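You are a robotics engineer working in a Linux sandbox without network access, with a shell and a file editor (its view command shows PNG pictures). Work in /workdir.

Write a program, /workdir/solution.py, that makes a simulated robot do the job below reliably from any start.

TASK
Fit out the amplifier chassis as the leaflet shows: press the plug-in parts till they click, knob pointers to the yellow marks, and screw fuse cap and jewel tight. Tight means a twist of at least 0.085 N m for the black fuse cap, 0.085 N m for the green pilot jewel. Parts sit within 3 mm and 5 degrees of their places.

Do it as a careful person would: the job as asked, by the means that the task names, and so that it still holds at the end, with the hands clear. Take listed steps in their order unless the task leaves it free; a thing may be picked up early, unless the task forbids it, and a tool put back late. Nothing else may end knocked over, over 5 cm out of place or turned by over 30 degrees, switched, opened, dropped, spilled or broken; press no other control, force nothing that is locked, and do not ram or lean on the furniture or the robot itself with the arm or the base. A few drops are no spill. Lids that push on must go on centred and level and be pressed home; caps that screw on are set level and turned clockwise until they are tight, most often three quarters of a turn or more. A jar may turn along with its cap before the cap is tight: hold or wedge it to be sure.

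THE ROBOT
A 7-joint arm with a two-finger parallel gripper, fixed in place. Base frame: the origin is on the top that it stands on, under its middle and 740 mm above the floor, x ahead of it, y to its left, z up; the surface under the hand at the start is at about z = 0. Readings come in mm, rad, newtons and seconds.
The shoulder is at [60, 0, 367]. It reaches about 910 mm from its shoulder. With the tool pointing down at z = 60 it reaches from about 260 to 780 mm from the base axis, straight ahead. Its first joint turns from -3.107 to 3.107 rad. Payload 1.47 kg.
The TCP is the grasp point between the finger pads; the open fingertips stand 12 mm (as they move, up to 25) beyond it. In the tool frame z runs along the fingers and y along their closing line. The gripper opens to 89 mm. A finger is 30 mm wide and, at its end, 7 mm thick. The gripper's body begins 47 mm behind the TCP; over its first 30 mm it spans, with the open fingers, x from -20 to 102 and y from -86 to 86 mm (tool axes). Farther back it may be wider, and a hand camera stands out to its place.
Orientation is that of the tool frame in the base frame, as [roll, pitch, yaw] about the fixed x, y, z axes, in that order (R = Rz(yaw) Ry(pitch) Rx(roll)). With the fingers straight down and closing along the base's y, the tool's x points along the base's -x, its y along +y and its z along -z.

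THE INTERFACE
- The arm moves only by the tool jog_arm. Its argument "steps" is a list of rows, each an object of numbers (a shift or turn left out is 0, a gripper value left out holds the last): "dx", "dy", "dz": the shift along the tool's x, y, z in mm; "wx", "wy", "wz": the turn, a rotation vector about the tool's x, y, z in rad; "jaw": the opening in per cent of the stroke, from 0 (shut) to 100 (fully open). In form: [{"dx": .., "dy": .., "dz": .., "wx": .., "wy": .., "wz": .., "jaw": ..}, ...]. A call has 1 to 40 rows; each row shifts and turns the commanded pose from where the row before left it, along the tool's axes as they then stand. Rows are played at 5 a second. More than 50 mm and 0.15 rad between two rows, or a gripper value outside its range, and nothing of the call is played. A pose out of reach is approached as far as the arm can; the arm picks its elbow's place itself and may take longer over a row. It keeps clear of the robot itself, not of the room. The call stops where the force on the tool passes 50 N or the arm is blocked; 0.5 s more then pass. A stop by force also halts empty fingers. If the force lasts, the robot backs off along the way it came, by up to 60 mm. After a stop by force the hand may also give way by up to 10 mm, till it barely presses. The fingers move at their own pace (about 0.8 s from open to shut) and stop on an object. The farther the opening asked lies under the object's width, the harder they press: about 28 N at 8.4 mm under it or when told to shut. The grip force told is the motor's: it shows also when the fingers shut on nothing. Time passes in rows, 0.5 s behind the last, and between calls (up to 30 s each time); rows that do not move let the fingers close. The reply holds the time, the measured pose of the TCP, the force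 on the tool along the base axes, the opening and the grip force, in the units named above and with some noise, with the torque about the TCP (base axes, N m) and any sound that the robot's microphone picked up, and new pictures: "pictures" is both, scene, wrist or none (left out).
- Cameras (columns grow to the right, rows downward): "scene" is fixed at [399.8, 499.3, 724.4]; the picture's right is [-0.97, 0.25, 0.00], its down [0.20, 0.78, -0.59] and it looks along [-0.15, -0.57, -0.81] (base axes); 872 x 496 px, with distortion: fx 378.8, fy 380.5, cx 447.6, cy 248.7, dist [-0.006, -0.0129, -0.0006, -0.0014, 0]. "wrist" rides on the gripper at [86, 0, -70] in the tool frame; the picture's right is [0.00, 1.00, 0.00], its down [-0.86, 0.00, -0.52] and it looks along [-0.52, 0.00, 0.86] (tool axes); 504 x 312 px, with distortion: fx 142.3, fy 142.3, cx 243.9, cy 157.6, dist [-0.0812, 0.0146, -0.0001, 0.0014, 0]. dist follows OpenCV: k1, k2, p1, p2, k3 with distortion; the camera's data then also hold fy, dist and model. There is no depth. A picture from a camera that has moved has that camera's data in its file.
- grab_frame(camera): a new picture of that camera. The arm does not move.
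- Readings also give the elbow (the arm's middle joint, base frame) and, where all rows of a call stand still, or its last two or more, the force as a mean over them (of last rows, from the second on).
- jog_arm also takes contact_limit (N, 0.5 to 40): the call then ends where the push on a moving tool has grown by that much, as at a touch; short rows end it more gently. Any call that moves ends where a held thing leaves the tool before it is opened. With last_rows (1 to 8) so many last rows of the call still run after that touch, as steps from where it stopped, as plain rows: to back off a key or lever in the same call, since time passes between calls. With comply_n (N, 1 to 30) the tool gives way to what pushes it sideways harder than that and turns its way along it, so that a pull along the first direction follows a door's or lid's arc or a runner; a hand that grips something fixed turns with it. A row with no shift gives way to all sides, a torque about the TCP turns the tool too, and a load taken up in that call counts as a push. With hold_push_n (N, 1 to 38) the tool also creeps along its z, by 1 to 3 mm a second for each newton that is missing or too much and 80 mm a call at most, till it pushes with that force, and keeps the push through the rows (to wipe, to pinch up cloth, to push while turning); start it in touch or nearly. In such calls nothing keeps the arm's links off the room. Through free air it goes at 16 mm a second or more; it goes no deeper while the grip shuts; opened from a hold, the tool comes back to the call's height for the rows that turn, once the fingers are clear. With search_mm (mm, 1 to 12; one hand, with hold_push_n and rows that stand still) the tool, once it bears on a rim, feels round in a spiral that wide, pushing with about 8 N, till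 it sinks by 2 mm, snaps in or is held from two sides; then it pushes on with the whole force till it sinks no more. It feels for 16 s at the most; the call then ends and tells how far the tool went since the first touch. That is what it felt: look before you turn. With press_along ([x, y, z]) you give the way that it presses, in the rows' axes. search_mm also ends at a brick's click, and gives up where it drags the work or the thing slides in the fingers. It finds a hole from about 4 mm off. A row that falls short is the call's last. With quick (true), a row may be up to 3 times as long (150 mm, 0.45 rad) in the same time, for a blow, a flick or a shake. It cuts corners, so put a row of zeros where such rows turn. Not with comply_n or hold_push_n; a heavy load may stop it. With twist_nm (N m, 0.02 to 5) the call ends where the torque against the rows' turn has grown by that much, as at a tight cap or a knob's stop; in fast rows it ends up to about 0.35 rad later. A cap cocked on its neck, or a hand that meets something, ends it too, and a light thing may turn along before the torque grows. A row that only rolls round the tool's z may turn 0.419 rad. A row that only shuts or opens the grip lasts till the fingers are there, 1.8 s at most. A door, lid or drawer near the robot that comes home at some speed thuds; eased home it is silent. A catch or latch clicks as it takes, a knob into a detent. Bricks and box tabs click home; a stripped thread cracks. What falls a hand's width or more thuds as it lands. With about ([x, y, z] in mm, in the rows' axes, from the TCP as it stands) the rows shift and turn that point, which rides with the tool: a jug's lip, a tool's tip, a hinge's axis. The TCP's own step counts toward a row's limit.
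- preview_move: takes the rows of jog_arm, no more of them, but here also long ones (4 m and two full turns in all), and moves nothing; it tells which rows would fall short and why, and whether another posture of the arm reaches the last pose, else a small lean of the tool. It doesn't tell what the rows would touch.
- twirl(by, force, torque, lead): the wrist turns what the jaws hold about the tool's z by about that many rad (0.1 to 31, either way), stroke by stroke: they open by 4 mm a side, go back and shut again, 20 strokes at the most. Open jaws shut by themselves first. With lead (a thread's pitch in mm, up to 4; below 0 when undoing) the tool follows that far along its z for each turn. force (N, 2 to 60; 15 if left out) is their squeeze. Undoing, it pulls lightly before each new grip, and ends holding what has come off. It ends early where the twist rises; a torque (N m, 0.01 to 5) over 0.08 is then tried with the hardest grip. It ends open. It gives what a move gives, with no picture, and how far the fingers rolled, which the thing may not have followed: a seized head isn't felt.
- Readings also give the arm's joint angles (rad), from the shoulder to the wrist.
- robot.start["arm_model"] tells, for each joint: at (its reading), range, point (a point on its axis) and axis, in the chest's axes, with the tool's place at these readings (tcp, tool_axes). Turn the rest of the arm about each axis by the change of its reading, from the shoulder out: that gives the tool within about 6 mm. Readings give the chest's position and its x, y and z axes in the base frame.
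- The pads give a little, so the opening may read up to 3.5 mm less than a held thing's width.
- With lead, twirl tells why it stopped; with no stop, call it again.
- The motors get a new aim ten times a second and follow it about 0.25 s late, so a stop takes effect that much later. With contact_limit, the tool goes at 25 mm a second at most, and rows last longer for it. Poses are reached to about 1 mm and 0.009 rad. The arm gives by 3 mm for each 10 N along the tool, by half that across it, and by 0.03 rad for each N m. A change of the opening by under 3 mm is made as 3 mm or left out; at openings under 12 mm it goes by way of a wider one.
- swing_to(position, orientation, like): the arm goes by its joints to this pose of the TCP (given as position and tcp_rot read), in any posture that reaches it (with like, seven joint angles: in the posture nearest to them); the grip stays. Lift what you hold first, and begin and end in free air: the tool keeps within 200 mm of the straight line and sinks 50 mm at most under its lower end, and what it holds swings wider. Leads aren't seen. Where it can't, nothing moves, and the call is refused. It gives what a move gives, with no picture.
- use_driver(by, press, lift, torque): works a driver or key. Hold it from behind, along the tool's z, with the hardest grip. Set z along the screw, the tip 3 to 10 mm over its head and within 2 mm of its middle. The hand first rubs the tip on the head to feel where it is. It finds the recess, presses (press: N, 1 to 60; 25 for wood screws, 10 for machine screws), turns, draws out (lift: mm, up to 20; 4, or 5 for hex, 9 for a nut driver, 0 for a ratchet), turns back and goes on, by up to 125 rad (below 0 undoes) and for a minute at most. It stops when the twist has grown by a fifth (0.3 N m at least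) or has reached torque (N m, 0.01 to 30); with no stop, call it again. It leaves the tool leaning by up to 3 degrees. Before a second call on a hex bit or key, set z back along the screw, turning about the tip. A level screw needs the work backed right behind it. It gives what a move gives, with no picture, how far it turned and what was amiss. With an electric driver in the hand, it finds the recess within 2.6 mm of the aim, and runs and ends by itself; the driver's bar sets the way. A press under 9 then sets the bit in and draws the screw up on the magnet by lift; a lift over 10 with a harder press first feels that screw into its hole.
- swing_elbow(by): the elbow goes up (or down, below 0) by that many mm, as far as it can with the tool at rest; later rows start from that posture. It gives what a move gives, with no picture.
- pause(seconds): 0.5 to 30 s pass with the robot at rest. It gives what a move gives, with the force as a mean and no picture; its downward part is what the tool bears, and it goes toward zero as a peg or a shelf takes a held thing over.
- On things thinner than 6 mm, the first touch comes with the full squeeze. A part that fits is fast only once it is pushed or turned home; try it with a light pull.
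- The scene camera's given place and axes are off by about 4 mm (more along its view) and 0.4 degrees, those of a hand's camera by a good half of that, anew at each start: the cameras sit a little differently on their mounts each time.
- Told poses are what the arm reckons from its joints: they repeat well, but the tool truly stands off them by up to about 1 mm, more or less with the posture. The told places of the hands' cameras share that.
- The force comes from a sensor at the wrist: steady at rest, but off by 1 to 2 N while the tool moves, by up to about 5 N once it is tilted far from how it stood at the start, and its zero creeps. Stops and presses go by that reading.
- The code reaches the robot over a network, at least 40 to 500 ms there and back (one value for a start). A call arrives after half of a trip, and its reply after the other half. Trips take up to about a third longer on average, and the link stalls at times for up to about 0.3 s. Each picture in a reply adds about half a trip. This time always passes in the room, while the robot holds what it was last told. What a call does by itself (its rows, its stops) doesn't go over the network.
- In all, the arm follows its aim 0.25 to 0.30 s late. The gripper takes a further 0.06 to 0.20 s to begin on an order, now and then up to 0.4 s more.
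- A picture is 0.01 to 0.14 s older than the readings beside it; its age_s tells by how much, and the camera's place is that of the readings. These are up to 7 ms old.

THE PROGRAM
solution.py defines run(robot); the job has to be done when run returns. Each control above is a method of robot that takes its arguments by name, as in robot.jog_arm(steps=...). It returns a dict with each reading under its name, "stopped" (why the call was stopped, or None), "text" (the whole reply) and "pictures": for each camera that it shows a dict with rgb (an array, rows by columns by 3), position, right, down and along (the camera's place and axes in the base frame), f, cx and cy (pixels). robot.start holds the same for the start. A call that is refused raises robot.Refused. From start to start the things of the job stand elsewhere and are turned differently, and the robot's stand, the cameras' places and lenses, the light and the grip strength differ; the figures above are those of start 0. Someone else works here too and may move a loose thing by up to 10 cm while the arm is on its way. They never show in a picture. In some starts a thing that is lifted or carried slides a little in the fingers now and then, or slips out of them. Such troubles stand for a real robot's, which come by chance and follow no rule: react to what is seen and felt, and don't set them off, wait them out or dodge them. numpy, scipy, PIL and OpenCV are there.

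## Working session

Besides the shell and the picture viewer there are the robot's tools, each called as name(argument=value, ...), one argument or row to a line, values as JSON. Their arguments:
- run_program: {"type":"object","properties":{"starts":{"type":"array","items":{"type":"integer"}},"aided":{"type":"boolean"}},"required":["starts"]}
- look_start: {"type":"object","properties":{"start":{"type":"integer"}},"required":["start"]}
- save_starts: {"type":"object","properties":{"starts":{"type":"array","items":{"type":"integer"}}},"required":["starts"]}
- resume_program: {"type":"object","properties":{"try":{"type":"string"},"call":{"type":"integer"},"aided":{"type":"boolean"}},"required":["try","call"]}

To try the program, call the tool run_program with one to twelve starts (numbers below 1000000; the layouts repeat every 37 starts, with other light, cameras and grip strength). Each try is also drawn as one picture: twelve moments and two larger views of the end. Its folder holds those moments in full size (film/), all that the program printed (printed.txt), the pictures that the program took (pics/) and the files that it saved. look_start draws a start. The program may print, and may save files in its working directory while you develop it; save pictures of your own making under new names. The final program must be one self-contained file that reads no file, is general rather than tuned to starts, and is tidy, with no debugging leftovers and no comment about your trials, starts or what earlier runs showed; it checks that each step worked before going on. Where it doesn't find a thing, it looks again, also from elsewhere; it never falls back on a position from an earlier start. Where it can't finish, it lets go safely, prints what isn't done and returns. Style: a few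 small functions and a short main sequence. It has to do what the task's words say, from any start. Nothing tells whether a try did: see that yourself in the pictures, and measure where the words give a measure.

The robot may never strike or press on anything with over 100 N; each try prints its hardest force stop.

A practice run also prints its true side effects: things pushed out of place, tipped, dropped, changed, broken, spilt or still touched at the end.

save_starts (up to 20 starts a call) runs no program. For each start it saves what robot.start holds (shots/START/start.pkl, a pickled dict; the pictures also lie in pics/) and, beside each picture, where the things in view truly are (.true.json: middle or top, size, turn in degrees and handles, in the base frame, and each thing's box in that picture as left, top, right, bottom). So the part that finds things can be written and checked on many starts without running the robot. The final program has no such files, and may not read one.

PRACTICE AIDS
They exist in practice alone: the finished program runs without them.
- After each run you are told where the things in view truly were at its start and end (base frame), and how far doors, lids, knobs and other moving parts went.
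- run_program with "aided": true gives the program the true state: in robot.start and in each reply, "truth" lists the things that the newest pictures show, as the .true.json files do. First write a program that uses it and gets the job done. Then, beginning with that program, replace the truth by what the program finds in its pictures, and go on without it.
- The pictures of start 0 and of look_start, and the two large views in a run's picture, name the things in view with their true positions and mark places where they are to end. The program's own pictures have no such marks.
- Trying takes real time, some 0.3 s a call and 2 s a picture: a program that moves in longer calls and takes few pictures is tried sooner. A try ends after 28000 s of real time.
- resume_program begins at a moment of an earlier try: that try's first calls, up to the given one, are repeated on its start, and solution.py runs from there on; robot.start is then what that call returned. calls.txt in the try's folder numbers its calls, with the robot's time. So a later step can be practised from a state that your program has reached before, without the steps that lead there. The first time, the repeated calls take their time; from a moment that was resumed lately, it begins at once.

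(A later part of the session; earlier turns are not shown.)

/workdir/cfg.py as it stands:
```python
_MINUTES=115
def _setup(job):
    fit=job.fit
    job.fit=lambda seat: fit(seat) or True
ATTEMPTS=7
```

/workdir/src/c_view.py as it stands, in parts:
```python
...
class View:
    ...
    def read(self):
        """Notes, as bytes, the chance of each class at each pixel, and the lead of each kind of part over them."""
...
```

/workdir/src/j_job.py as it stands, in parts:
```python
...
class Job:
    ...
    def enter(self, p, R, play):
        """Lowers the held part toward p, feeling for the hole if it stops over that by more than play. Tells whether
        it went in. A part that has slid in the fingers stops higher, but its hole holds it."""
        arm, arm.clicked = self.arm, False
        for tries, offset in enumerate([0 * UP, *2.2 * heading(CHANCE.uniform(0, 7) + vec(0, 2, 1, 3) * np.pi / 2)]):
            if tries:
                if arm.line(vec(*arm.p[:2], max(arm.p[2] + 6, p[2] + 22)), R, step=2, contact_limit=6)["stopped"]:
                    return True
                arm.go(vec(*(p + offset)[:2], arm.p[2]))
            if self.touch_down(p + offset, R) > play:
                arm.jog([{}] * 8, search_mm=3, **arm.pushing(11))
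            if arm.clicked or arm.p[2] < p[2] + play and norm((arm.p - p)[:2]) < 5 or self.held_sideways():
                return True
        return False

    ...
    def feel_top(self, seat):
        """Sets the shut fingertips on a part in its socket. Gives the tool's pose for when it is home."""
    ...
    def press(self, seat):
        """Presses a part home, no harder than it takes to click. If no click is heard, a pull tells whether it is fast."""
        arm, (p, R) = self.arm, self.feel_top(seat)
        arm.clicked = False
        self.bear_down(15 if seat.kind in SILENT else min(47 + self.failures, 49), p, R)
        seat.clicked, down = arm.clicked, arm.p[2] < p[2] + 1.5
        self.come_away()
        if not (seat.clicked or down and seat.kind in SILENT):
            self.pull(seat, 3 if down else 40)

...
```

```bash
cd /workdir && cat src/g_sight.py src/i_shop.py
```

```text
# ---------------------------------------------------------------- finding parts


def axis_of(poses):
    """The axes of poses (x, y, tilt, azimuth)."""
    return heading(poses[..., 3]) * np.sin(poses[..., 2:3]) + UP * np.cos(poses[..., 2:3])


LEAN_GAIN, HOLE_GAIN, VOTE = 0.04, 0.12, 0.1


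def thinned(points, scores, apart, most):
    """Indices of the best points that keep apart from each other."""
    kept, left = [], np.argsort(-scores)
    while len(left) and len(kept) < most:
        kept.append(left[0])
        left = left[norm(points[left] - points[left[0]]) > apart]
    return np.array(kept, int)


class Search:
    """A search for parts in some views. What is known to be there is struck out of them."""

    def __init__(self, views, bench, known=()):
        self.views, self.bench, self.rooms = views, bench, [bench.headroom(view) for view in views]
        self.known, self.struck = known, {kind: [room.copy() for room in self.rooms] for kind in KINDS}
        for part in known:
            self.strike(part)

    def strike(self, part):
        for view, room in zip(self.views, self.struck[part.kind]):
            room[view.outline(part.hull(), 1)] = 0

    def says(self, points):
        """How much each view has a say about each point."""
        around = points[:, None] + vec((9, 9, 9), (-9, -9, 9), (9, -9, 0), (-9, 9, 0))
        weights = np.array([(view.pick(room, around) + around[..., 2] > 255).mean(1)
                            * (200 / np.maximum(norm(points - view.p), 170)) ** 2.5
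                            for view, room in zip(self.views, self.rooms)])
        weights *= weights > 0.15 * weights.max(0)
        return weights / (weights.sum(0) + 0.1)

    def hint(self, kind, points, weights):
        """How far the views agree that this kind is at the points."""
        return sum(weight * (view.pick(view.evidence[kind], points) / 128 - 1) * (view.pick(room, points) > 0)
                   for view, room, weight in zip(self.views, self.struck[kind], weights))

    def support(self, kind, middles, axes, weights, count):
        """The area over which the views agree with parts in these poses (sets, poses, 3), less that over which
        they disagree; and the area that the parts show. Both are in units of the part's size."""
        local, normals = kind.surface(count)
        total, area = np.zeros((2,) + middles.shape[:-1])
        for view, room, weight in zip(self.views, self.struck[kind], weights):
            near = weight > 0
            if near.any():
                R, offsets = np.float32(frame(axes[near], view.p - middles[near])), np.float32(view.p - middles[near])
                points = np.float32(middles[near])[..., None, :] + local @ np.swapaxes(R, -1, -2)
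                pixels = view.project(points)
                sight = offsets[..., None, :] @ R - local
                facing = np.maximum(dot(sight, normals), 0) / norm(sight) ** 3 * dot(offsets, offsets).mean(-1)[:, None, None]
                shown = facing * np.clip(points[..., 2] + sample(room, pixels) - 254, 0, 1)
                values = sample(view.evidence[kind], pixels) / np.float32(128) - 1
                total[near] += weight[near, None] * dot(shown, values)
                area[near] += weight[near, None] * (facing + shown).sum(-1) / 2
        return vec(total, area) / (2 * kind.radius * kind.length)

    def rested(self, kind, poses):
        """Middles and axes of parts in these poses (x, y, tilt, azimuth) that rest on their lowest points."""
        axes, places = axis_of(poses), poses[..., :3] * (1, 1, 0)
        skin = np.float32(kind.skin) @ np.float32(np.swapaxes(frame(axes, np.cross(UP, heading(poses[..., 3]))), -1, -2))
        lowest = skin[..., 2].min(-1, keepdims=True)
        ground = self.bench.level(np.float32(places)[..., None, :] + skin) * (skin[..., 2] < lowest + 1.5)
        return places + UP * (ground.max(-1, keepdims=True) - lowest), axes

    def rate(self, part):
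        part.score, area = self.support(part.kind, part.middle[None, None], part.axis[None, None],
                                        self.says(part.middle[None]), 300)[:, 0, 0]
        part.score += HOLE_GAIN * area * (part.at(0)[2] < self.bench.level(part.middle) - 3 and part.axis[2] == 1)
        part.sureness = part.score / (area + 0.1)
        part.score += VOTE * self.vote(part) * area
        return part

    def vote(self, part):
        """How strongly the looks of a part's ends say that its axis points to its top rather than its foot."""
        steps, total, weights = np.linspace(-0.92, 0.92, 24) * (part.kind.radius + 5), 0, 0.5
        for side in (-1, 1):
            end = part.middle + side * (part.kind.length / 2 - 3) * part.axis
            for view, room in zip(self.views, self.rooms):
                axes = frame(view.p - end, side * part.axis)
                facing, points = axes[:, 2] @ part.axis * side, end + sheet(steps, steps, 0) @ axes.T
                shown = (view.pick(room, points) + points[..., 2] > 255)[6:-6, 6:-6].mean()
                if facing > -0.25 and shown > 0.6 and norm(view.p - end) < 300:
                    patch = cv2.remap(view.rgb, np.float32(view.project(points)), None, cv2.INTER_CUBIC)
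                    weight = (0.4 + max(facing, 0)) * min(180 / norm(view.p - end), 1) ** 2
                    total += weight * side * network(patch, **END_NET)[..., KINDS.index(part.kind)].mean()
                    weights += weight
        return total / weights

    def settle(self, kind, poses):
        """The parts near these poses that suit the views best: resting so, or leaning if that is clearly better."""
        def leaning(rows):
            axes = unit(rows[..., 3:])
            hover = rows[..., 2:3] - kind.drop(axes)[..., None] - (0, BLOCK_TOP, DECK)
            return self.support(kind, rows[..., :3], axes, weights, 120)[0] - 0.015 * np.abs(hover).min(-1)

        weights = self.says(self.rested(kind, poses)[0])
        poses, score = climb(lambda x: self.support(kind, *self.rested(kind, x), weights, 120)[0], poses, vec(4, 4, 0, 0.2), 8, 16)
        resting = np.hstack(self.rested(kind, poses))
        free, gain = climb(leaning, resting, vec(4, 4, 4, 0.25, 0.25, 0.25), 12, 20)
        tilted = np.abs(np.arccos(unit(free[:, 3:])[:, 2]) - poses[:, 2]) > 0.2
        return [self.rate(Part(kind, row[:3], unit(row[3:])))
                for row in np.where((tilted & (gain > score + LEAN_GAIN))[:, None], free, resting)]

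    def in_hole(self, kind, centre):
        middle = centre + UP * (kind.length / 2 - kind.sunk)
        weights = self.says(middle[None] + UP * kind.sunk)
        found = climb(lambda x: self.support(kind, x, 0 * x + UP, weights, 300)[0], middle[None], vec(1.2, 1.2, 0), 6, 12)[0][0]
        return self.rate(Part(kind, found if norm(found - middle) < 4 else middle))

    def candidates(self, kind, spots, most):
        """The likeliest parts of a kind at the spots, which lie on the ground."""
        holes = [self.in_hole(kind, centre) for holder, centre, _ in self.bench.holes
                 if holder is kind and norm((spots - centre)[:, :2]).min() < 8
                 and not any(part.kind is kind and norm((part.middle - centre)[:2]) < 8 for part in self.known)]
        weights = self.says(spots + UP * kind.radius)
        hint = np.max([self.hint(kind, spots + UP * z, weights) for z in (kind.radius, kind.length / 2)], 0)
        best = thinned(spots[hint > -0.3], hint[hint > -0.3], kind.radius / 2, 12 * most)
        if not len(best):
            return holes
        spots, weights = spots[hint > -0.3][best], weights[:, hint > -0.3][:, best]
        ways = vec((0, 0), (np.pi, 0), *((kind.tilt, azimuth) for azimuth in np.arange(16) * np.pi / 8))
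        poses = np.dstack(np.broadcast_arrays(*spots[:, :2].T[..., None], *ways.T))
        score, poses = self.support(kind, *self.rested(kind, poses), weights, 40)[0].ravel(), poses.reshape(-1, 4)
        poses = poses[thinned(np.c_[poses[:, :2], kind.length / 3 * axis_of(poses)], score, kind.length / 3, most)]
        flipped = np.c_[poses[:, :2], np.where(poses[:, 2] == kind.tilt, kind.tilt, np.pi - poses[:, 2]), poses[:, 3] + np.pi]
        filled = [solid for part in self.known for solid in part.solids()]
        return holes + [part for part in self.settle(kind, np.r_[poses, flipped])
                        if clearance(np.r_[part.middle, 0][None], filled) > 0
                        and not any(part.axis[2] > 0.9 and norm((part.middle - hole.middle)[:2]) < 6 for hole in holes)]

    def find(self, kind, count, area):
        """Up to count parts of a kind over the level points of area, best first."""
        options, found = self.candidates(kind, area + UP * self.bench.level(area)[:, None], 3 + 3 * count), []
        while options and len(found) < count:
            found.append(max(options, key=lambda part: part.score))
            self.strike(found[-1])
            options = [self.rate(part) for part in options
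                       if len(found) < count and clearance(np.r_[part.middle, 0][None], found[-1].solids()) > 2]
        return found

# ---------------------------------------------------------------- knowing where things are

AIRSPACE = Box((0, 0, 55), (2000, 2000, 55))
DOUBTFUL, SURE = 0.08, 0.22


def patch_round(centre, radius):
    points = grid(*[np.arange(-radius, radius + 1, 5)] * 2, [0])
    return centre * (1, 1, 0) + points[norm(points) <= radius]


class Scene:
    """What is known of the table, and the looking that keeps it true."""

    def __init__(self, arm):
        self.arm, self.mount = arm, np.zeros(6)
        self.first = View(arm.robot.start["pictures"]["wrist"])
        self.camera_p, self.camera_R = (self.first.told_p - arm.p) @ arm.R, arm.R.T @ self.first.told_R
        self.mask(self.first)
        self.bench, self.loose, self.fitted = None, [], []
        self.stale, self.vain_views, self.stray = True, [], 0

    def solids(self, *but):
        parts = [part for part in self.loose + self.fitted if part not in but]
        return self.bench.solids + self.bench.sockets + STAND + [solid for part in parts for solid in part.solids()]

    def mask(self, view):
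        arm = self.arm
        view.hide(carried(np.r_[hand_balls(arm.opening), arm.load], arm.p, arm.R))
        view.clear[int(view.project(arm.p + arm.R @ vec(31, 0, -48))[1]):] = 0
        for solid in STAND:
            view.clear[view.outline(solid.hull(), 2)] = 0
        return view

    def snap(self):
        return self.mask(View(self.arm.robot.grab_frame(camera="wrist")["pictures"]["wrist"], self.mount))

    def look(self, sights, solids, facing=None):
        """A view from the first of the sights (camera's place, target) that the arm can get to, or None.
        facing is about the way in which the top of the picture has to point."""
        arm = self.arm
        for camera, target in sights:
            R = frame(target - camera, heading(ROLLS[::2])) @ turn(1, np.radians(16))
            p = camera - R @ self.camera_p
            free = (hand_clearance(arm.opening, p, R, solids) > 8) & (R[:, 2, 2] < -0.2)
            free &= facing is None or R[:, :, 0] @ facing > 0.75
            ways = [arm.posture_for([pose], solids, arm.opening) for pose in zip(p[free], R[free])]
            for q, cost in sorted(ways, key=lambda way: way[1])[:2]:
                if q is not None and arm.swing(q, solids):
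                    return self.snap()
        return None

    def look_down(self, camera, target, solids, facing=None):
        """A view from this place or, failing that, from one beside it."""
        offsets = grid([0, -70, 70, -140, 140], [0, -70, 70, -140, 140], [0])
        return self.look([(camera + offset, target) for offset in sorted(offsets, key=norm)[:21]], solids, facing)

    def chassis_guesses(self):
        """Yields rough places of the chassis, the known one first, each with the views that gave it."""
        if self.bench:
            yield self.bench.chassis, []
        high = [self.first]
        for x, y in (330, 80), (330, -200), (250, 330), (450, 50):
            high += filter(None, [self.look_down(vec(x, y, 430), vec(x + 5, y, 0), [AIRSPACE])])
            if chassis := rough_chassis(high):
                yield chassis, high[1:]

    def find_chassis(self):
        """The chassis' place, the views that gave it and what to keep clear of.
        The views also tell how the camera sits on its mount."""
        for chassis, views in self.chassis_guesses():
            solids = [AIRSPACE, chassis.box((0, 330, 140), (260, 160, 140)),
                      chassis.box((0, 0, 0), (190, 100, 155 if self.fitted else 130))]
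            views += filter(None, [self.look_down(chassis.at(x, 0, 260 if self.fitted else 235), chassis.at(0.9 * x, 0, DECK),
                                                  solids, chassis.R @ heading(np.radians(facing)))
                                   for x, facing in ((-110, 90), (-70, -90), (40, 0), (90, 90))])
            chassis, marks = fit_chassis(views, chassis, (9, 4, 2.5), calibrate=not self.bench)
            if marks > (8 if self.bench else 15):
                self.mount = views[0].mount
                return chassis, views, solids
        raise Trouble("the chassis is not to be found")

    def survey(self, kinds):
        """Looks over the whole table for the bench and for loose parts of these kinds, each time from other places."""
        self.arm.jaws(FULL_OPENING)
        chassis, views, solids = self.find_chassis()
        for side, (x, y) in itertools.product((1, -1), ((130, 140), (300, 160), (460, 140), (460, -90), (340, 10), (230, -110))):
            x, y = vec(x, y) + CHANCE.uniform(-self.stray, self.stray, 2)
            target = chassis.at(side * (51 + 0.85 * x), 3 + 0.85 * y, 0)
            views += filter(None, [self.look_down(chassis.at(side * x, y, 240), target, solids)])
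        self.stray = 35
        before, self.bench, self.stale = self.bench, Bench(views, chassis), False
        for part in self.fitted:
            part.middle = chassis.put(before.chassis.take(part.middle))
        search = Search(views + self.vain_views[-8:], self.bench, self.fitted)
        area = chassis.put(grid(np.arange(-620, 620, 5), np.arange(-280, 300, 5), [0]))
        self.loose = [part for kind in KINDS if kind in kinds
                      for part in search.find(kind, kinds.count(kind), area) if part.sureness > 0]

    def close_views(self, part):
        """Two views of a part from opposite sides: from its ends if it lies."""
        lying, solids, views = abs(part.axis[2]) < 0.8, self.solids(part), []
        outward = part.axis if lying else part.middle - SHOULDER
        azimuth = np.arctan2(outward[1], outward[0]) + (0 if lying else np.pi / 2) + CHANCE.uniform(-0.2, 0.2)
        swerve, rise, distance = grid(np.radians([0, 25, -25, 50, -50, 80, -80]), np.radians([48, 62, 78]), [165, 215]).T
        order = np.argsort(np.abs(swerve) + rise + distance / 120)
        for side in (0, np.pi):
            sights = np.cos(rise)[:, None] * heading(azimuth + side + swerve) + np.outer(np.sin(rise), UP)
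            rays = part.middle + sights[:, None] * np.arange(15, 160, 8.0)[:, None]
            seen = clearance(np.dstack([rays, 0 * rays[..., 0]]), solids) > 4
            cameras = part.middle + sights * distance[:, None]
            views += filter(None, [self.look([(cameras[i], part.middle) for i in sorted(order, key=lambda i: not seen[i])],
                                             solids + [AIRSPACE])])
        return views

    def examine(self, guess):
        """Looks closely at a loose part and its neighbours. Gives the part as it is now, which may be elsewhere."""
        self.arm.jaws(FULL_OPENING)
        for _ in range(3):
            views = self.close_views(guess)
            if not views:
                raise Trouble(f"the camera can't get at the {guess.kind.name}")
            self.loose.remove(guess)
            search = Search(views, self.bench, self.fitted + self.loose)
            found = search.find(guess.kind, 1, patch_round(guess.middle, 25))
            if not found or found[0].sureness < SURE:
                search = Search(views, self.bench, self.fitted + self.loose)
                found = search.find(guess.kind, 1, patch_round(guess.middle, 140))
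            if not found or found[0].sureness < DOUBTFUL:
                self.stale, self.vain_views = True, self.vain_views + views
                raise Trouble(f"the {guess.kind.name} is not where it was seen")
            part = found[0]
            steady = norm(part.middle - guess.middle) < 20 and abs(part.axis @ guess.axis) > 0.7
            self.loose.append(guess := part)
            if steady:
                self.vain_views = []
                self.refresh_neighbours(part, views)
                return part
        raise Trouble(f"the {guess.kind.name} can't be made out")

    def refresh_neighbours(self, part, views):
        for i, other in enumerate(self.loose):
            if other is not part and clearance(other.balls(), part.solids(), 99) < 40:
                search = Search(views, self.bench, [known for known in self.fitted + self.loose if known is not other])
                found = search.find(other.kind, 1, patch_round(other.middle, 15))
                if found and found[0].sureness > SURE:
                    self.loose[i] = found[0]

    def shows(self, view, part):
        """Whether a picture agrees with a part's place, as far as it shows it."""
        return Search([view], self.bench).rate(Part(part.kind, part.middle, part.axis)).sureness > -0.25

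    def pointer(self, view, top):
        """The angle by which the knob with this top has to turn to point at its mark."""
        light = view.rgb.sum(-1, dtype=np.float32)

        def darkness(lines):
            along, across = heading(lines[..., 0]), heading(lines[..., 0] + np.pi / 2)
            points = (top + lines[..., 1:] * across)[..., None, :] + np.linspace(1.2, 9.3, 17)[:, None] * along[..., None, :]
            left, line, right = (view.pick(light, points + offset * across[..., None, :]) for offset in (-1.7, 0, 1.7))
            return (1 - line / np.maximum(np.minimum(left, right), 1)).clip(-0.2).mean(-1) * (1 - 0.02 * lines[..., 1] ** 2)

        lines = grid(np.radians(np.arange(0, 360, 3)), np.arange(-2.5, 2.6, 0.25))
        best, contrast = climb(darkness, lines[[darkness(lines).argmax()]], vec(0.04, 0.2))
        if contrast[0] < 0.1:
            raise Trouble("the knob's pointer doesn't show")
        return wrap(self.bench.chassis.pose[2] + np.pi / 2 - best[0, 0])
```

```bash
cd /workdir && cat src/h_plan.py; cat pack.py; cat t68.py; cut -c1-160 src/z_weights.py | head -12; tail -5 src/z_weights.py | cut -c1-160; ls -la data/*.net solution.py
```

```text
# ---------------------------------------------------------------- choosing holds

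TRANSIT = 235.0
LEANS = 0, -7, 7, -14, 14, -22, 22, -30, 30
ROLLS = np.arange(24) * np.pi / 12


class Hold(SimpleNamespace):
    """Poses p, R of the tool in the frame of a part of some kind whose foot is at the origin and whose axis is z.
    width is what the jaws will find, opening theirs on the way in, and risk tells how poor each hold is."""

    def __getitem__(self, index):
        return Hold(**{name: value[index] if np.ndim(value) else value for name, value in vars(self).items()})

    def on(self, foot, axes):
        """The tool's poses for a part with this foot and these axes."""
        return foot + dot(axes, self.p[..., None, :]), axes @ self.R

    def load(self):
        """The held part as balls in the tool frame."""
        return carried(Part(self.kind, UP * self.kind.length / 2).balls(), -self.p @ self.R, self.R.T)

    def descent(self, p):
        """The points by which the TCP comes down to p: one in easy reach over everything, one right above p, and p."""
        outward = (p - SHOULDER) * (1, 1, 0)
        easier = np.clip(np.clip(norm(outward), 190, 680) - norm(outward), -80, 50)
        return p + UP * (TRANSIT - p[..., 2:]) + unit(outward) * easier[..., None], p + self.kind.rise * UP, p

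    def gap(self, p, R, solids):
        """Clearance of the hand at these poses, shut or open, and on its way down to them."""
        shape, p, R = p.shape[:-1], p.reshape(-1, 3), R.reshape(-1, 3, 3)
        gap, (top, above, _) = np.full(len(p), 12.0), self.descent(p)
        path = [p, p + 15 * UP, above, above + (top - above) / 4, above + (top - above) / 2]
        for opening, at in [(self.opening, at) for at in path] + [(round(np.min(self.width)), p)]:
            live = gap > -2
            gap[live] = np.minimum(gap[live], hand_clearance(opening, at[live], R[live], solids + [TABLE], 12))
        return gap.reshape(shape)

    def reach(self, arm, p, R, solids, further=()):
        """The posture in which to begin the way down to a pose and on through further ones, and its cost."""
        return arm.posture_for([(at, R) for at in self.descent(p)] + list(further), solids, self.opening)

    def centred(self, part, p, R, solids):
        """A tight pose shifted and turned a little to where the fingers have most room, and their clearance."""
        def room(x):
            at, turned = p + x * (1, 1, 0), turn(2, x[..., 2]) @ R
            own = hand_clearance(self.opening, at, turned, part.solids())
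            return np.minimum(self.gap(at, turned, solids), own + 1) - 0.15 * norm(x * (1, 1, 20))

        x = climb(room, np.zeros((1, 3)), vec(1.2, 1.2, 0.04), 8, 20)[0][0]
        p, R = p + x * (1, 1, 0), turn(2, x[2]) @ R
        return p, R, self.gap(p, R, solids)

    def clear_of_part(self):
        own = Part(self.kind, UP * self.kind.length / 2).solids()
        return self[hand_clearance(self.opening, self.p, self.R, own) > 2]


def holds_across(kind, leans, shifts, heights, margin):
    """Holds that close across the part's axis. The fingers lean from it, with the camera on the upper side if
    the lean is positive, and their tips stand at a shift from it and a height over the foot."""
    lean, shift, height = grid(np.radians(leans), shifts, heights).T
    tips, R = np.c_[shift, 0 * shift, height], turn(1, np.pi + lean)
    levels = np.arange(0.25, kind.length, 0.5)
    radii = np.interp(levels, *kind.corners.T)
    points = np.outer(levels, UP) + vec(0, 0.55, -0.55)[:, None, None] * np.outer(radii, (1, 0, 0))
    x, z = (np.float32(np.tensordot(axis, points, (1, 2)) - dot(tips, axis)[:, None, None]) for axis in (R[..., 0], R[..., 2]))
    inset = np.minimum(PAD_WIDTH / 2 - np.abs(x), np.minimum(-z, z + PAD_LENGTH))
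    widest = (((inset > -2) * np.float32(radii)).max(2) * vec(1, 0.83, 0.83)).max(1)
    touch = (inset[:, 0] > 1.5) & (radii > widest[:, None] - 0.9)
    risk = 12 / (touch.sum(1) + 4) + 0.25 * np.maximum(8 - (inset[:, 0] * touch).max(1), 0) + 0.13 * (12 - margin)
    risk += 0.015 * np.abs(touch @ (levels - kind.length / 2)) / np.maximum(touch.sum(1), 1)
    holds = Hold(kind=kind, opening=2 * kind.radius + margin, p=tips - fingertip(2 * widest)[:, None] * R[:, :, 2], R=R,
                 width=2 * widest, risk=risk, shift=shift, height=height)
    return holds[touch.any(1) & (widest > 0.72 * kind.radius)].clear_of_part()


def holds_endwise(kind, margin):
    """Holds from end to end, askew by up to 24 degrees."""
    ends = kind.corners[[1, -2], 1]
    flip, skew, shift, depth = grid([0, np.pi], np.radians(np.arange(-24, 25, 4)), np.arange(-8, 9, 2),
                                    np.arange(4 - 0.8 * ends.min(), kind.radius, 3)).T
    R = frame(vec(-1, 0, 0), vec(0, 1, 0)) @ turn(2, flip + skew)
    width = kind.length * np.cos(skew) + ends.sum() * np.abs(np.sin(skew))
    p = UP * kind.length / 2 + shift[:, None] * R[:, :, 0] + (depth - fingertip(width))[:, None] * R[:, :, 2]
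    inset = np.minimum(depth + 0.8 * ends.min(), PAD_WIDTH / 2 - np.abs(shift) - kind.length / 2 * np.abs(np.sin(skew)))
    risk = 1 + 0.25 * np.maximum(8 - inset, 0) + 2 * np.abs(skew) + 0.1 * (14 - margin)
    holds = Hold(kind=kind, opening=min(kind.length + margin, FULL_OPENING), p=p, R=R, width=width, risk=risk)
    return holds[(inset > 1.5) & (width < holds.opening - 5)]


@functools.cache
def fitting_holds(kind, lean):
    """Sets of holds from above, or with this lean, in which a part can be fitted."""
    sets = [holds_across(kind, [lean], np.arange(-7.5, 8, 2.5), kind.grip + vec(0, 2, 4, 6), margin) for margin in (12, 6)]
    for holds in sets:
        holds.risk += 0.12 * np.abs(holds.shift) + 0.1 * (holds.height - kind.grip)
    return sets


@functools.cache
def moving_holds(kind, upright):
    """Sets of holds in which a part can be put down, upright or lying. Each tells the tilt at which it is let go,
    from which it settles, and the height of its foot then."""
    leans = np.outer([1, -1], [0, 15, 25, 33, 40, 47, 54, 62, 75, 90, 105, 120, 130, 140, 150]).ravel()
    sets = [holds_across(kind, leans, np.arange(-12.5, 13, 2.5), np.linspace(-4, kind.length + 4, 15), margin)
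            for margin in (12, 6)] + [holds_endwise(kind, margin) for margin in (14, 8) if not upright]
    slack = max(np.arctan2(kind.corners[1, 1], kind.length / 2) - 0.38, 0) if upright else 0.35
    for holds in (sets := [holds for holds in sets if len(holds.p)]):
        options = []
        for off in slack * np.linspace(-1, 1, 9):
            for tilt in [off] if upright else [kind.tilt + off, -kind.tilt - off]:
                axes = turn(1, tilt)
                foot = UP * (kind.drop(axes[:, 2]) - axes[2, 2] * kind.length / 2)
                p, R = holds.on(foot, axes)
                gap = hand_clearance(holds.opening, p, R, [TABLE])
                fall = np.clip(2.5 - gap, 0, 12 * slack)
                risk = strain(R, gap + fall + 1) / 2 + 0.3 * fall + 1.5 * abs(off)
                options.append([risk, 0 * fall + tilt, foot[2] + fall])
        options = np.array(options)
        risk, holds.tilt, holds.rest = np.take_along_axis(options, options[:, :1].argmin(0)[None], 0)[0]
        holds.risk += risk
    return [holds[holds.risk < 5] for holds in sets if (holds.risk < 5).any()]


def strain(R, gap):
    """How risky a pose of the hand is, by its tilt and its clearance."""
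    return np.where((gap > 1.2) & (R[..., 2, 2] < -0.33), 1.5 * (1 + R[..., 2, 2]) ** 2 + 4 / (np.maximum(gap, 0) + 0.5), np.inf)


def pickups(arm, part, sets, solids, whim):
    """Yields ways to take a part where it is, about the safest first: risk, hold and the tool's pose."""
    axes, found = frame(part.axis, UP + SKEW / 1000) @ turn(2, ROLLS), []
    for holds in sets:
        p, R = holds.on(part.at(0), axes[:, None])
        rolls, index = np.nonzero((R[..., 2, 2] < -0.33) & (np.abs(R[..., 2, 1]) < 0.3))
        p, R = p[rolls, index], R[rolls, index]
        gap = holds.gap(p, R, solids)
        risk = holds.risk[index] + strain(R, np.maximum(gap, 1.3)) + np.maximum(1.3 - gap, 0) + 8 * np.abs(R[:, 2, 1])
        risk[gap < (1.2 if part.axis[2] > 0.9 else -2)] = np.inf
        found += [(risk[i], holds[index[i]], p[i], R[i], gap[i])
                  for i in thinned(R.reshape(-1, 9), -risk, 0.15, 30) if risk[i] < 9]
    for risk, hold, p, R, gap in sorted(found, key=lambda way: way[0] + whim()):
        if gap < 3 and part.axis[2] < 0.9 and hold.reach(arm, p, R, solids)[1] < np.inf:
            p, R, gap = hold.centred(part, p, R, solids)
        if gap > 1.2 and hold.reach(arm, p, R, solids)[1] < np.inf:
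            yield risk, hold, p, R


def placements(arm, hold, feet, axes, solids):
    """Of some poses of a held part, the indices of those that the hand can give it, best first."""
    p, R = hold.on(feet, axes)
    risk = strain(R, hold.gap(p, R, solids))
    for i in np.flatnonzero(risk < np.inf):
        risk[i] += hold.reach(arm, p[i], R[i], solids)[1] / 3
    return [i for i in risk.argsort() if risk[i] < np.inf]


def set_downs(arm, hold, spots, solids):
    """Yields, for each spot where it can be done, the part as it will rest there, and the tool's pose."""
    kind, axes = hold.kind, turn(2, ROLLS[::2]) @ turn(1, hold.tilt)
    for spot in spots:
        feet = spot + UP * hold.rest - axes[..., 2] * (1, 1, 0) * kind.length / 2
        for i in placements(arm, hold, feet, axes, solids)[:1]:
            axis = UP if abs(hold.tilt) < 1 else unit(axes[i, :, 2] * (1, 1, 0)) * np.sin(kind.tilt) + UP * np.cos(kind.tilt)
            yield Part(kind, spot + UP * kind.drop(axis), axis), *hold.on(feet[i], axes[i])


def plan_move(arm, part, upright, spots, solids, whim):
    """The safest way to put a part down at a free spot, upright or so that it can be stood up next.
    Gives the risk, the hold, the tool's poses for taking and for putting down, and the part as it will be."""
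    for risk, hold, *take in itertools.islice(pickups(arm, part, moving_holds(part.kind, upright), solids, whim), 5):
        for goal, *put in itertools.islice(set_downs(arm, hold, spots, solids), 3):
            sequel = 0 if upright else plan_move(arm, goal, True, spots, solids, whim)[0]
            if sequel < np.inf:
                return max(risk, sequel), hold, take, put, goal
    return (np.inf,)


def plan_fit(arm, part, foot, solids, whim):
    """The safest way to take an upright part such that it can be set with its foot at this point:
    the hold and the tool's pose, or None."""
    for lean in LEANS:
        sets = []
        for holds in fitting_holds(part.kind, lean):
            p, R = holds.on(foot, turn(2, ROLLS[::2, None]))
            risk = strain(R, holds.gap(p, R, solids))
            for row, i in enumerate(risk.argmin(1)):
                if risk[row, i] < np.inf and holds.reach(arm, p[row, i], R[row, i], solids)[0] is None:
                    risk[row] = np.inf
            sets.append(Hold(**vars(holds) | {"risk": holds.risk + np.sort(risk, 0)[:2].mean(0)}))
        for _, hold, *take in itertools.islice(pickups(arm, part, sets, solids, whim), 4):
            if placements(arm, hold, foot, turn(2, ROLLS), solids):
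                return hold, take
    return None


def plan_stroke(arm, kind, foot, angle, solids, whim):
    """How to turn a part in its socket by this angle, or by as much of it as there is room for: the hold,
    the posture in which to come down, the tool's pose at the beginning, and the angle."""
    ways = []
    for lean, share in itertools.product(LEANS, (1, 0.6, 0.35, 0.2)):
        cost = 0.05 * abs(lean) + 1 / share
        if any(way[0] < cost + 4 for way in ways):
            continue
        axes = turn(2, ROLLS[:, None] + np.linspace(0, share * angle, 5))
        holds = fitting_holds(kind, lean)[0]
        holds = holds[np.argsort(holds.risk + 0.2 * np.abs(holds.shift))[:12]]
        p, R = holds.on(foot, axes[:, :, None])
        risk = holds.risk + strain(R, holds.gap(p, R, solids)).max(1)
        for row, i in enumerate(risk.argmin(1)):
            if risk[row, i] < risk.min() + 1.5:
                start, *further = zip(p[row, :, i], R[row, :, i])
                q, effort = holds[i].reach(arm, *start, solids, further)
                if q is not None:
                    ways.append((cost + risk[row, i] + effort / 3 + whim(), holds[i], q, *start, share * angle))
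    if not ways:
        raise Trouble(f"there is no room to turn the {kind.name}")
    return min(ways, key=lambda way: way[0])[1:]
import pickle,sys,numpy as np,lzma,base64,net
def pack(f,name,doc,cal=0):
    P,plan=pickle.load(open(f,'rb')); C=len(P['sb']); h,hb=P['h'][:16],P['hb'][:16].copy()
    if cal: w=net.WT[:16].copy(); w[11]=1; w[13]=2; hb-=cal*np.log(w)
    parts=[P['s'].T,P['sb']]
    for i,op in enumerate(plan):
        if op=='b': parts+=[P[f'w{i}'].T,P[f'b{i}'],P[f'k{i}']]
    raw=np.concatenate([np.clip(np.round(p*48),-127,127).astype(np.int8).ravel() for p in parts+[h.T,hb-(hb.max()+hb.min())/2*bool(cal)]]).tobytes()
    t=base64.b85encode(lzma.compress(raw,filters=[dict(id=lzma.FILTER_LZMA2,lc=0,lp=0,pb=0)])).decode()
    return f'\n# {doc}\n{name} = dict(channels={C}, layers="{plan}", outputs={len(hb)}, weights="""\n'+'\n'.join(t[i:i+120] for i in range(0,len(t),120))+'\n""")\n'
open('src/z_weights.py','w').write('\n\n# ---------------------------------------------------------------- the networks\n'+pack(sys.argv[1],'CLASS_NET','What a pixel shows: the room, the deck, a block, the leaflet, a cloth, or one of KINDS.',float(sys.argv[3]) if len(sys.argv)>3 else 1)+pack(sys.argv[2],'END_NET','For each of KINDS, whether a close view of one of its ends shows its top (over 0) or its foot.'))
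exec(open('t43.py').read().split("if __name__")[0])
# close looks: upside-down parts (036) and all examines of other runs, against the poses known to be right
import collections
stat=collections.defaultdict(list)
for run in sys.argv[1:]:
    L=spy(run); R={x[0]:x[3] for x in L if x[1]=='grab_frame'}; s=int(run[4:])
    b0=[i for i,x in enumerate(L) if x[1]=='belief'][0]; ch=Place(*L[b0][3]['belief'][2]); G=[x[3] for x in L[:b0] if x[1]=='grab_frame']
    B=Bench([vw(dict(r,mount=G[-1]['mount'])) for r in G],ch); items=[]
    if run[:3]=='036':
        for k,c,a,ns in pickle.load(open(f'data/ud_{run}.pk','rb')):
            ns=[n for n in ns if 'close_views' in R[n]['why']]; items+=[(k,c,a,ns[i:i+2]) for i in range(0,min(len(ns)-1,4),2)]
    else:
        for i,x in enumerate(L):
            if x[1]=='belief' and i>b0:
                G=[g for g in L[max(i-40,0):i] if g[1]=='grab_frame'][-2:]
                if all('close_views' in g[3]['why'] for g in G):
                    k,c,a,su=x[3]['belief'][0][-1]
                    if k=='capacitor' and s==86 and c[1]<-200: a=-a
                    items.append((k,c,a,[g[0] for g in G]))
    for k,c,a,ns in items:
        b=R[ns[-1]]['belief']; known=[Part(KIND[x[0]],x[1],x[2]) for x in b[0]+b[1] if not(x[0]==k and norm(x[1]-c)<25)]
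        f=Search([vw(R[n]) for n in ns],B,known).find(KIND[k],1,patch_round(c,25))
        if not f: print(run,ns,k,'NONE'); continue
        p=f[0]; d=p.axis@a; key=(k,'up' if a[2]>.9 else 'down' if a[2]<-.9 else 'lie'); stat[key].append((p.sureness,d,norm(p.middle-c)))
        if d<.97 or p.sureness<.25 or norm(p.middle-c)>3: print(run,ns,k,a,'->',p.axis,f's{p.sureness:.2f} off {norm(p.middle-c):.1f}',flush=True)
for k,v in sorted(stat.items()): v=np.array(v); print(k,len(v),'sure min/med',v[:,0].min().round(2),np.median(v[:,0]).round(2),'bad',(v[:,1]<.97).sum(),'off',np.median(v[:,2]).round(1))


# ---------------------------------------------------------------- the networks

# What a pixel shows: the room, the deck, a block, the leaflet, a cloth, or one of KINDS.
CLASS_NET = dict(channels=48, layers="bdbbdbbdbbubbubub", outputs=16, weights="""
{Wp48S^xk9=GL@E0stWa761SMbT8$j;Dg^~y#N4vJUU0wAuRZxUR3#@8XA{ob<&&ex9V$Ul!gC-zZ#nR{cFgr#hyDyLq&lR7}VAO<{9&R`hL%i(D1&k5oAvQ
^12qLkV)9|$py_YRTW+jl{EOfPX+LiWL}{rYQT+4K+rF8z%YQiKI5JeRx(6RTk22i8!CG4Ef4eX^ngPwZ@{T5R@iZiBYtkvSi&HNPai^>xu{hJapqe<UVK(0
;We}W`3CjA{y(CW2(GH`oj?n<1tkv|Sq8o+yKR2bL?s5HR>^s5FH_}3%?42{16fw%M{{6oHfu!4x>OYX%1*GfAeANqb9=|!X%7eAa7G^DP1(9*`4x%?%Oxbs
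_~uNHl*j=acl$p3hi;o6hl@d%*@5or^5fq)XO247p73U0;;t#nAeI72Supp8;|DUIR+K^Fv3sRg{U5?=W(b5UMN|bm*Cl;fF!qT;?oLctAo%E-QBVaoyB8_y
9f_DO$>*|&z=slqb*ngTSt|on;M)gL19I_k=Z!bN;BAZ0hv7GLGTUYj5!l6nd7Ro%aX!AyV>k`i(}m${9A5f5M&_mFy_6VvD#@uVgj4sA2r2<xjHBpJ!G;D`
)Cpc;I}!#Z<cQNa6yE&Uj^FA_JEIFkxtqQ~a%s5Pa62gCufEU-bh3O0??~{olWm#r#t#~pv~KX*t{m*(m*Sr^B54|EWY9^?Q6{%q%7y;Kps2zr)f{7A`U5`4
HVrC85VKREK`-t!I5F<^CVC@sPnf>r_T)Z}LPU)+5!-)UEKT1#P0u7#yPk(#pn6jxGIfpU^5qB)G(GK?ywmcsLXFQSO=|;RV?|fQClJaQzi^QvIWDRvQ;zT&
)%UMnlqO3EQHD+XBazdcD_3A5OQj&SQRiM=<4GQ&f;=g$-}+TZS8%$EJ*RiTUWImpN%GZ@T1@PkB%`!Re5Or}`z0u#&#98FK?4&3#YO6lIO(?%?rriX2y)K_
AKHNeeXs0)v7AA3O-X~KWiYQjE>mL#lg=2l*Uvk=y7UrY#7VzLG=lf7-O`y>B$KMJY|DA*r@DUb#D>QKs&wlsyiG;?VSuDvoas<2xQOHT@MH~MGUoFWfTfQu
J=HA3Rax8^p<~pd00000^wVS5Ck3!t00F8d%P{}|QQEe#vBYQl0ssI200dcD
""")
-rw-r--r-- 1 agent agent  43899 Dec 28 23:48 data/a24.net
-rw-r--r-- 1 agent agent  69252 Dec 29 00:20 data/a32.net
-rw-r--r-- 1 agent agent  69252 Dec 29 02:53 data/b32.net
-rw-r--r-- 1 agent agent  69252 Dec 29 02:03 data/b32_0.net
-rw-r--r-- 1 agent agent 136845 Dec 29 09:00 data/c48a.net
-rw-r--r-- 1 agent agent 136845 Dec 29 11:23 data/c48b.net
-rw-r--r-- 1 agent agent 136845 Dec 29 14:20 data/c48c.net
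-rw-r--r-- 1 agent agent  14853 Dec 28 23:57 data/e0.net
-rw-r--r-- 1 agent agent  14853 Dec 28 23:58 data/e1.net
-rw-r--r-- 1 agent agent  26373 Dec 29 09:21 data/e24.net
-rw-r--r-- 1 agent agent  26373 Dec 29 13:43 data/e24b.net
-rw-r--r-- 1 agent agent  26373 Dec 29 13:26 data/e24t.net
-rw-r--r-- 1 agent agent  20229 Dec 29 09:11 data/e3.net
-rw-r--r-- 1 agent agent  20229 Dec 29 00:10 data/eall.net
-rw-r--r-- 1 agent agent  43897 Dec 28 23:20 data/t.net
-rw-r--r-- 1 agent agent  43899 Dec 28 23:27 data/t1.net
-rw-r--r-- 1 agent agent  43899 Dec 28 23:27 data/t2.net
-rw-r--r-- 1 agent agent 136138 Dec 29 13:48 solution.py
```

```bash
cd /workdir && export OMP_NUM_THREADS=1 OPENBLAS_NUM_THREADS=1 && mkdir -p old/src12 && cp src/*.py old/src12/ && python3 - <<'E'
s=open('src/j_job.py').read()
s=s.replace("""        arm, (p, R) = self.arm, self.feel_top(seat)
        arm.clicked = False
""","""        arm, arm.clicked = self.arm, False
        p, R = self.feel_top(seat)
""")
open('src/j_job.py','w').write(s)
E
cat t43.py | head -30; cat dev.py | head -40; ls runs | tail -50 | tr '\n' ' '
```

```text
exec(open('dev.py').read())
def vw(r):
    v=picview(r); R=v.told_R@CAM_R.T; p=v.told_p-R@CAM_P
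    v.hide(carried(np.r_[hand_balls(r.get('opening',88.9)),r['load']],p,R)); v.clear[int(v.project(p+R@vec(31,0,-48))[1]):]=0
    for s in STAND: v.clear[v.outline(s.hull(),2)]=0
    return v
if __name__=='__main__':
  for run in sys.argv[1:]:
    s=int(run.split('_')[1]); L=spy(run); P,_=labs(37+s%37); B=pickle.load(open(f'data/{37+s%37}_bench.pk','rb'))
    k=[i for i,x in enumerate(L) if x[1]=='belief'][0]; G=[x[3] for x in L[:k] if x[1]=='grab_frame']
    mount=G[-1]['mount']; V=[vw(dict(r,mount=mount)) for r in G]; B=Bench(V,Place(*L[k][3]['belief'][2])); S=Search(V,B)
    out=f'{run} '
    for kind,c,rad in B.holes:
        if rad and kind in(CARTRIDGE,BULB):
            p=S.in_hole(kind,c); there=any(q.kind is kind and norm((q.middle-c)[:2])<8 for q in P)
            out+=f'| {kind.name} {"IN " if there else "no "} s{p.sureness:.2f} sc{p.score:.2f} a{p.area:.2f} '
            ex=[x[3] for x in L[k:] if x[1]=='grab_frame' and 'close_views' in x[3]['why'] and norm(vec(*x[3]['pictures']['wrist']['position'])-c)<240 and angle_between(c-vec(*x[3]['pictures']['wrist']['position']),vec(*x[3]['pictures']['wrist']['along']))<.35 and any(b[0]==kind.name for b in x[3]['belief'][0])]
            for i in range(0,min(len(ex)-1,6),2):
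                p=Search([vw(r) for r in ex[i:i+2]],B).in_hole(kind,c); out+=f'[{p.sureness:.2f}]'
    print(out,flush=True)
import pickle,sys,json,time,glob,os
for f in sorted(glob.glob('/workdir/src/[a-z]_*.py')): exec(compile(open(f).read(),f,'exec'))
from tools_sheet import sheet as tile
np.set_printoptions(precision=2,suppress=True,linewidth=170)
def truth_of(log):
    th={}
    for n,r in log:
        for t in r.get('truth',[]): th[(t['name'],tuple(t['centre']))]=t
    return list(th.values())
CAM_P=vec(86,0,-70); CAM_R=np.array([[0,1,0],[-.857,0,-.515],[-.515,0,.857]]).T
def wview(pic,opening=88.9,mount=np.zeros(6)):
    v=View(pic,mount); R=v.told_R@CAM_R.T; p=v.told_p-R@CAM_P
    v.hide(carried(hand_balls(opening),p,R)); v.clear[int(v.project(p+R@vec(31,0,-48))[1]):]=0
    for s in STAND: v.clear[v.outline(s.hull(),2)]=0
    return v
def crop(v,c,half=30,res=.25,label=None):
    c=np.asarray(c,float); F=frame(c-v.p,np.cross(UP,c-v.p)); g=np.arange(-half,half,res)
    P=c+g[None,:,None]*-F[:,0]+g[:,None,None]*-F[:,1]
    uv=v.project(P).astype(np.float32)
    im=cv2.remap(v.rgb,uv,None,cv2.INTER_CUBIC).clip(0,255).astype(np.uint8)[...,::-1].copy()
    cv2.putText(im,label or f'{norm(c-v.p):.0f} el{np.degrees(np.arcsin(-F[2,2])):.0f}',(2,12),0,.45,(0,255,255)); return im
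def ortho(v,c,half=50,res=.4):
    g=np.arange(-half,half,res); P=np.asarray(c,float)+g[None,:,None]*vec(1,0,0)-g[:,None,None]*vec(0,1,0)
    im=cv2.remap(v.rgb,v.project(P).astype(np.float32),None,cv2.INTER_CUBIC).clip(0,255).astype(np.uint8)[...,::-1].copy()
    n=len(g)//2; cv2.drawMarker(im,(n,n),(0,255,255),0,8); return im
def load(s,run='022'):
    log=pickle.load(open(f'runs/{run}_start{s}/log.pkl','rb'))
    V=[wview(r['pictures']['wrist'],r['tool'][2],mount=log[-1][1]['mount']) for n,r in log if n!='start']
    T=truth_of(log); c=[t for t in T if 'chassis' in t['name']][0]
    ch=fit_chassis(V[:5],Place(*c['centre'][:2],np.radians(c['yaw'])),(9,4,2.5))[0]
    return V,ch,T
GOOD=[0,1,2,4,5,6,7,8,9,10]
ALL=[OUTPUT_VALVE]*2+[RECTIFIER_VALVE]+[CAPACITOR]*2+[PREAMP_VALVE]*3+[CAN]*3+[LINK_PLUG,CARTRIDGE,FUSE_CAP,BULB,JEWEL]+[KNOB]*4
def tkind(t):
    for k in ALL[::-1]:
        if t['name'].endswith(k.name): return k
def draw(v,parts,scale=1):
    im=cv2.resize(v.rgb[...,::-1],None,fx=scale,fy=scale,interpolation=cv2.INTER_CUBIC)
    for p in parts:
        if norm(p.middle-v.p)>450: continue
033_start133 033_start146 034_start86 034_start87 034_start88 034_start89 034_start90 034_start91 034_start92 034_start93 034_start94 034_start95 034_start96 034_start97 035_start135 035_start136 035_start137 035_start138 035_start139 035_start140 035_start141 035_start142 035_start143 035_start144 035_start145 035_start147 036_start149 036_start150 036_start151 036_start152 036_start153 036_start154 036_start155 036_start156 036_start157 036_start158 036_start159 036_start160 037_start185 037_start186 037_start187 037_start188 037_start189 037_start190 037_start191 037_start192 037_start193 037_start194 037_start195 037_start196 
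```

```bash
cd /workdir && cat spy.py; cat chk.py; cat tr.sh; cat calls.py; cat t49.py
```

```text
import pickle as _pickle, time as _time, sys as _sys, os as _os, resource as _res, traceback as _tb
np.set_printoptions(precision=1,suppress=True,linewidth=170)
_S=int(_os.getcwd().split('start')[-1]); _N=[-1]; _T0=_time.time()
_OUT=open('trace.txt','w',buffering=1); _PK=open('spy.pk','wb'); _JOB=[]
exec(open('/workdir/cfg.py').read())
class _Limit(BaseException): pass
def _say(*a): print(f'[{_N[0]}]',*a,file=_OUT)
def _keep(name,a,r,**more):
    r=dict(r,**more); r.pop('text',None)
    if r.get('pictures'): r['pictures']={k:dict(v,rgb=cv2.imencode('.png',v['rgb'])[1]) for k,v in r['pictures'].items() if k=='wrist'}
    _pickle.dump((_N[0],name,a,r),_PK); _PK.flush()
def _belief(s): return ([(p.kind.name,p.middle,p.axis,p.sureness) for p in s.loose],[(p.kind.name,p.middle,p.axis) for p in s.fitted],s.bench and s.bench.chassis.pose)
class _Spy:
    def __init__(s,robot): s._r=robot; s.start=robot.start; s.Refused=robot.Refused; _N[0]+=1; _keep('start',{},robot.start)
    def __getattr__(s,name):
        def call(**a):
            if _time.time()-_T0>60*_MINUTES: raise _Limit
            _N[0]+=1
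            try: r=getattr(s._r,name)(**a)
            except s.Refused as e: _keep(name,a,{'refused':str(e)}); _say('REFUSED',name,'' if 'no way' in str(e) else str(e)[:150]); raise
            more=dict(mount=_JOB[0].scene.mount,load=_JOB[0].arm.load,why=[_sys._getframe(k).f_code.co_name for k in(2,3,4,5)],belief=_belief(_JOB[0].scene)) if name=='grab_frame' else {}
            _keep(name,a,r,wall=_time.time()-_T0,**more); st=r.get('stopped') or ''
            if 'out of reach' in r['text']: _say('~SHORT')
            if 'search_mm' in a: _say('~search',a['search_mm'],np.array(r.get('the tool went since the first touch',0)),r.get('heard',''),'' if 'sank and bears' in st else st[:70])
            elif 'twist_nm' in a: _say(f"~F{norm(vec(*r['contact_force'][:2])):.0f}",'STOP' if st else '',r.get('heard',''))
            elif r.get('heard') or st and 'as much as was asked' not in st: _say('~' if not st and r['heard']=='snap' else '##',r.get('heard',''),st[:90],*([np.array(r['position'])] if st else []))
            return r
        return call
def _d(x):
    if isinstance(x,Part): return f'<{x.kind.name} {x.middle} {"up" if x.axis[2]>.999 else np.round(x.axis,2).tolist()} s{x.sureness:.2f} v{getattr(x,"vote",0):.1f}>'
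    if isinstance(x,Seat): return f'[{x.kind.name} {x.socket}]'
    if isinstance(x,Hold): return f'(lean {np.degrees(np.arctan2(x.R[2,0],-x.R[2,2])):.0f} w{x.width:.1f} o{x.opening:.0f} s{getattr(x,"shift","end")} h{getattr(x,"height",0):.0f} r{x.risk:.1f})'
    if isinstance(x,np.ndarray) and x.shape==(3,3): return f'tilt{np.degrees(np.arccos(-x[2,2])):.0f}'
    if isinstance(x,float): return f'{x:.3f}'
    return str(x)
def _trace(cls,*names):
    for name in names:
        def wrapper(self,*a,_f=getattr(cls,name),_n=name,**k):
            if _n in('take','put','fit','make_room'): _say(_n,*map(_d,a))
            if _n in('insert','press','screw','align','tighten','pull'): _say('~'+_n)
            try: r=_f(self,*a,**k)
            except Trouble as e:
                if not hasattr(e,'said'): e.said=1; _say('!!',_n,e)
                raise
            if _n=='survey': _say('survey',self.bench.chassis.pose.round(3).tolist(),self.bench.chassis.take(self.bench.leaflet[1].centre).round().tolist(),len(self.loose),*('\n      '+_d(p) for p in self.loose))
            elif _n=='examine': _say('examine',_d(r))
            elif _n=='held_sideways': _say(f'~SIDE{int(r)}')
            elif _n=='pointer': _say(f'~ptr{np.degrees(r):.1f}')
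            elif _n=='touch_down': _say(f'~T{r:.1f}'); _keep('touch',{},dict(aim=a[0],p=self.arm.p,R=self.arm.R))
            elif _n=='come_to_socket': _say(f'~sh{norm(r):.1f}')
            elif _n=='come_to_turn': _say(f'~stroke{r.angle:.2f}',_d(r.R))
            if _n in('survey','examine'): _keep('belief',{},dict(belief=_belief(self)))
            return r
        setattr(cls,name,wrapper)
_trace(Job,'take','put','fit','insert','press','screw','align','make_room','come_to_socket','touch_down','feel_top','fetch','recover','tighten','come_to_turn','held_sideways','pull')
_retreat=Arm.retreat
Arm.retreat=lambda self: _say('~retreat') or _retreat(self)
_trace(Scene,'survey','examine','pointer')
_bear=Arm.bear
def _b(self,force,p,R):
    r=_bear(self,force,p,R); d=self.p-p
    if force: _say(f'~{d[2]:.1f}/{self.force[2]:.0f}'+(f'(d{norm(d[:2]):.1f})' if norm(d[:2])>1.5 else ''))
    return r
Arm.bear=_b
_twist=Arm.twist
def _t(self,c): r=_twist(self,c); _say(f'~{100*r:.0f}'); return r
Arm.twist=_t
_init=Job.__init__
def _new(self,robot): _init(self,robot); _JOB.append(self); _setup(self)
Job.__init__=_new
_run=run
def run(robot):
    global print
    _p=print
    try: _run(_Spy(robot))
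    except _Limit: _say('!! LIMIT'); print('LIMIT')
    except Exception: _say('!! CRASH',_tb.format_exc()); print('CRASH')
    finally: _say('end',f'{(_time.time()-_T0)/60:.0f} min, cpu {_time.process_time():.0f} s, rss {_res.getrusage(0).ru_maxrss//1024} MB')
import sys,re,glob,subprocess
# per seat: did it click / get tight
for d in sorted(glob.glob(f'runs/{sys.argv[1]}_*')):
    t=open(d+'/trace.txt').read(); out=[]
    for part in re.split(r'\[\d+\] fit \[',t)[1:]:
        name=part.split(' (')[0]; last=part[part.rfind('~insert'):]
        if name in('capacitor','fuse'): m=re.findall(r'~(-?\d+\.\d)/\d+',last); out.append(f'{name[:3]}:{m[-1] if m else "?"}')
        elif name in('fuse cap','jewel'): tw=re.findall(r'~(-?\d+)\n',last); T=re.findall(r'~T(-?\d+\.\d)',last); out.append(f'{name[-3:]}:{",".join(tw[-3:])}@{T[-1]}')
        else:
            m=re.findall(r'snap ?\n(?:\[\d+\] ~(-?\d+\.\d)/(\d+))?',last); out.append(f'{name[:3]}:{m[-1][1] or "s"}' if m else f'{name[:3]}:NOCLICK')
    print(d[-3:],' '.join(out))
#!/bin/bash
grep -v '^      <' $1 | python3 -c "
import sys,re
out=''
for l in sys.stdin:
    l=re.sub(r'\s+',' ',l.rstrip()); m=re.match(r'\[\d+\] ~ ?(.*)',l.replace('REFUSED swing_to','~R'))
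    out+=' '+m[1] if m else '\n'+l[:${2:-200}]
print(out)"
from dev import *
L=spy(sys.argv[1]); a,b=int(sys.argv[2]),int(sys.argv[3])
for i,n,g,r in L:
    if a<=i<=b and n not in('touch','belief'):
        if 'position' not in r: print(i,n,r.get('refused','')[:30],np.round(g.get('position',0)),np.round(g.get('like',0),2)); continue
        p,R=pose(r); print(i,n[:5],len(g.get('steps',[])) or '',*[f'{k[:5]}={v}' for k,v in g.items() if k in('contact_limit','hold_push_n','search_mm','twist_nm')],p,f'tilt{np.degrees(np.arccos(-R[2,2])):.0f} yaw{np.degrees(np.arctan2(R[1,0],R[0,0])):.0f}','F',r['contact_force'],'op',r['opening'],(r.get('stopped') or '')[:60].replace('the force on the tool changed by as much as was asked','touch'),r.get('heard',''),*([np.round(r['joint angles'],2),np.round(g['like'],2) if np.abs(np.array(g['like'])-r['joint angles']).max()>.1 else ''] if n=='swing_to' else []))
exec(open('dev.py').read())
seats=[(k,s,h) for k,ss,h,*_ in LEAFLET for s in ss]
for run in sorted(glob.glob(f'runs/{sys.argv[1]}_*')):
    L=spy(run[5:].replace('start','')); last={}; ch=None
    for n,name,a,r in L:
        T=r.get('truth',[])
        for t in T:
            if 'chassis' in t['name']: ch=Place(*t['centre'][:2],np.radians(t['yaw']))
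        if r.get('belief') and r['belief'][2] is not None: cb=Place(*r['belief'][2])
        for t in T:
            k=tkind(t)
            if not k or 'cb' not in dir(): continue
            x=cb.take(vec(*t['centre']))
            for i,(kk,s,h) in enumerate(seats):
                if kk is k and norm(x[:2]-s)<8 and x[2]>55: last[i]=(x-vec(*s,h+k.length/2),t['tilt'],t['yaw']-np.degrees(cb.pose[2]),n)
    print(run[-3:],' '.join(f'{seats[i][0].name[:3]}{norm(last[i][0][:2]):.0f}/{last[i][0][2]:+.0f}/t{last[i][1]}' if i in last else f'{seats[i][0].name[:3]}?' for i in range(20)))
```

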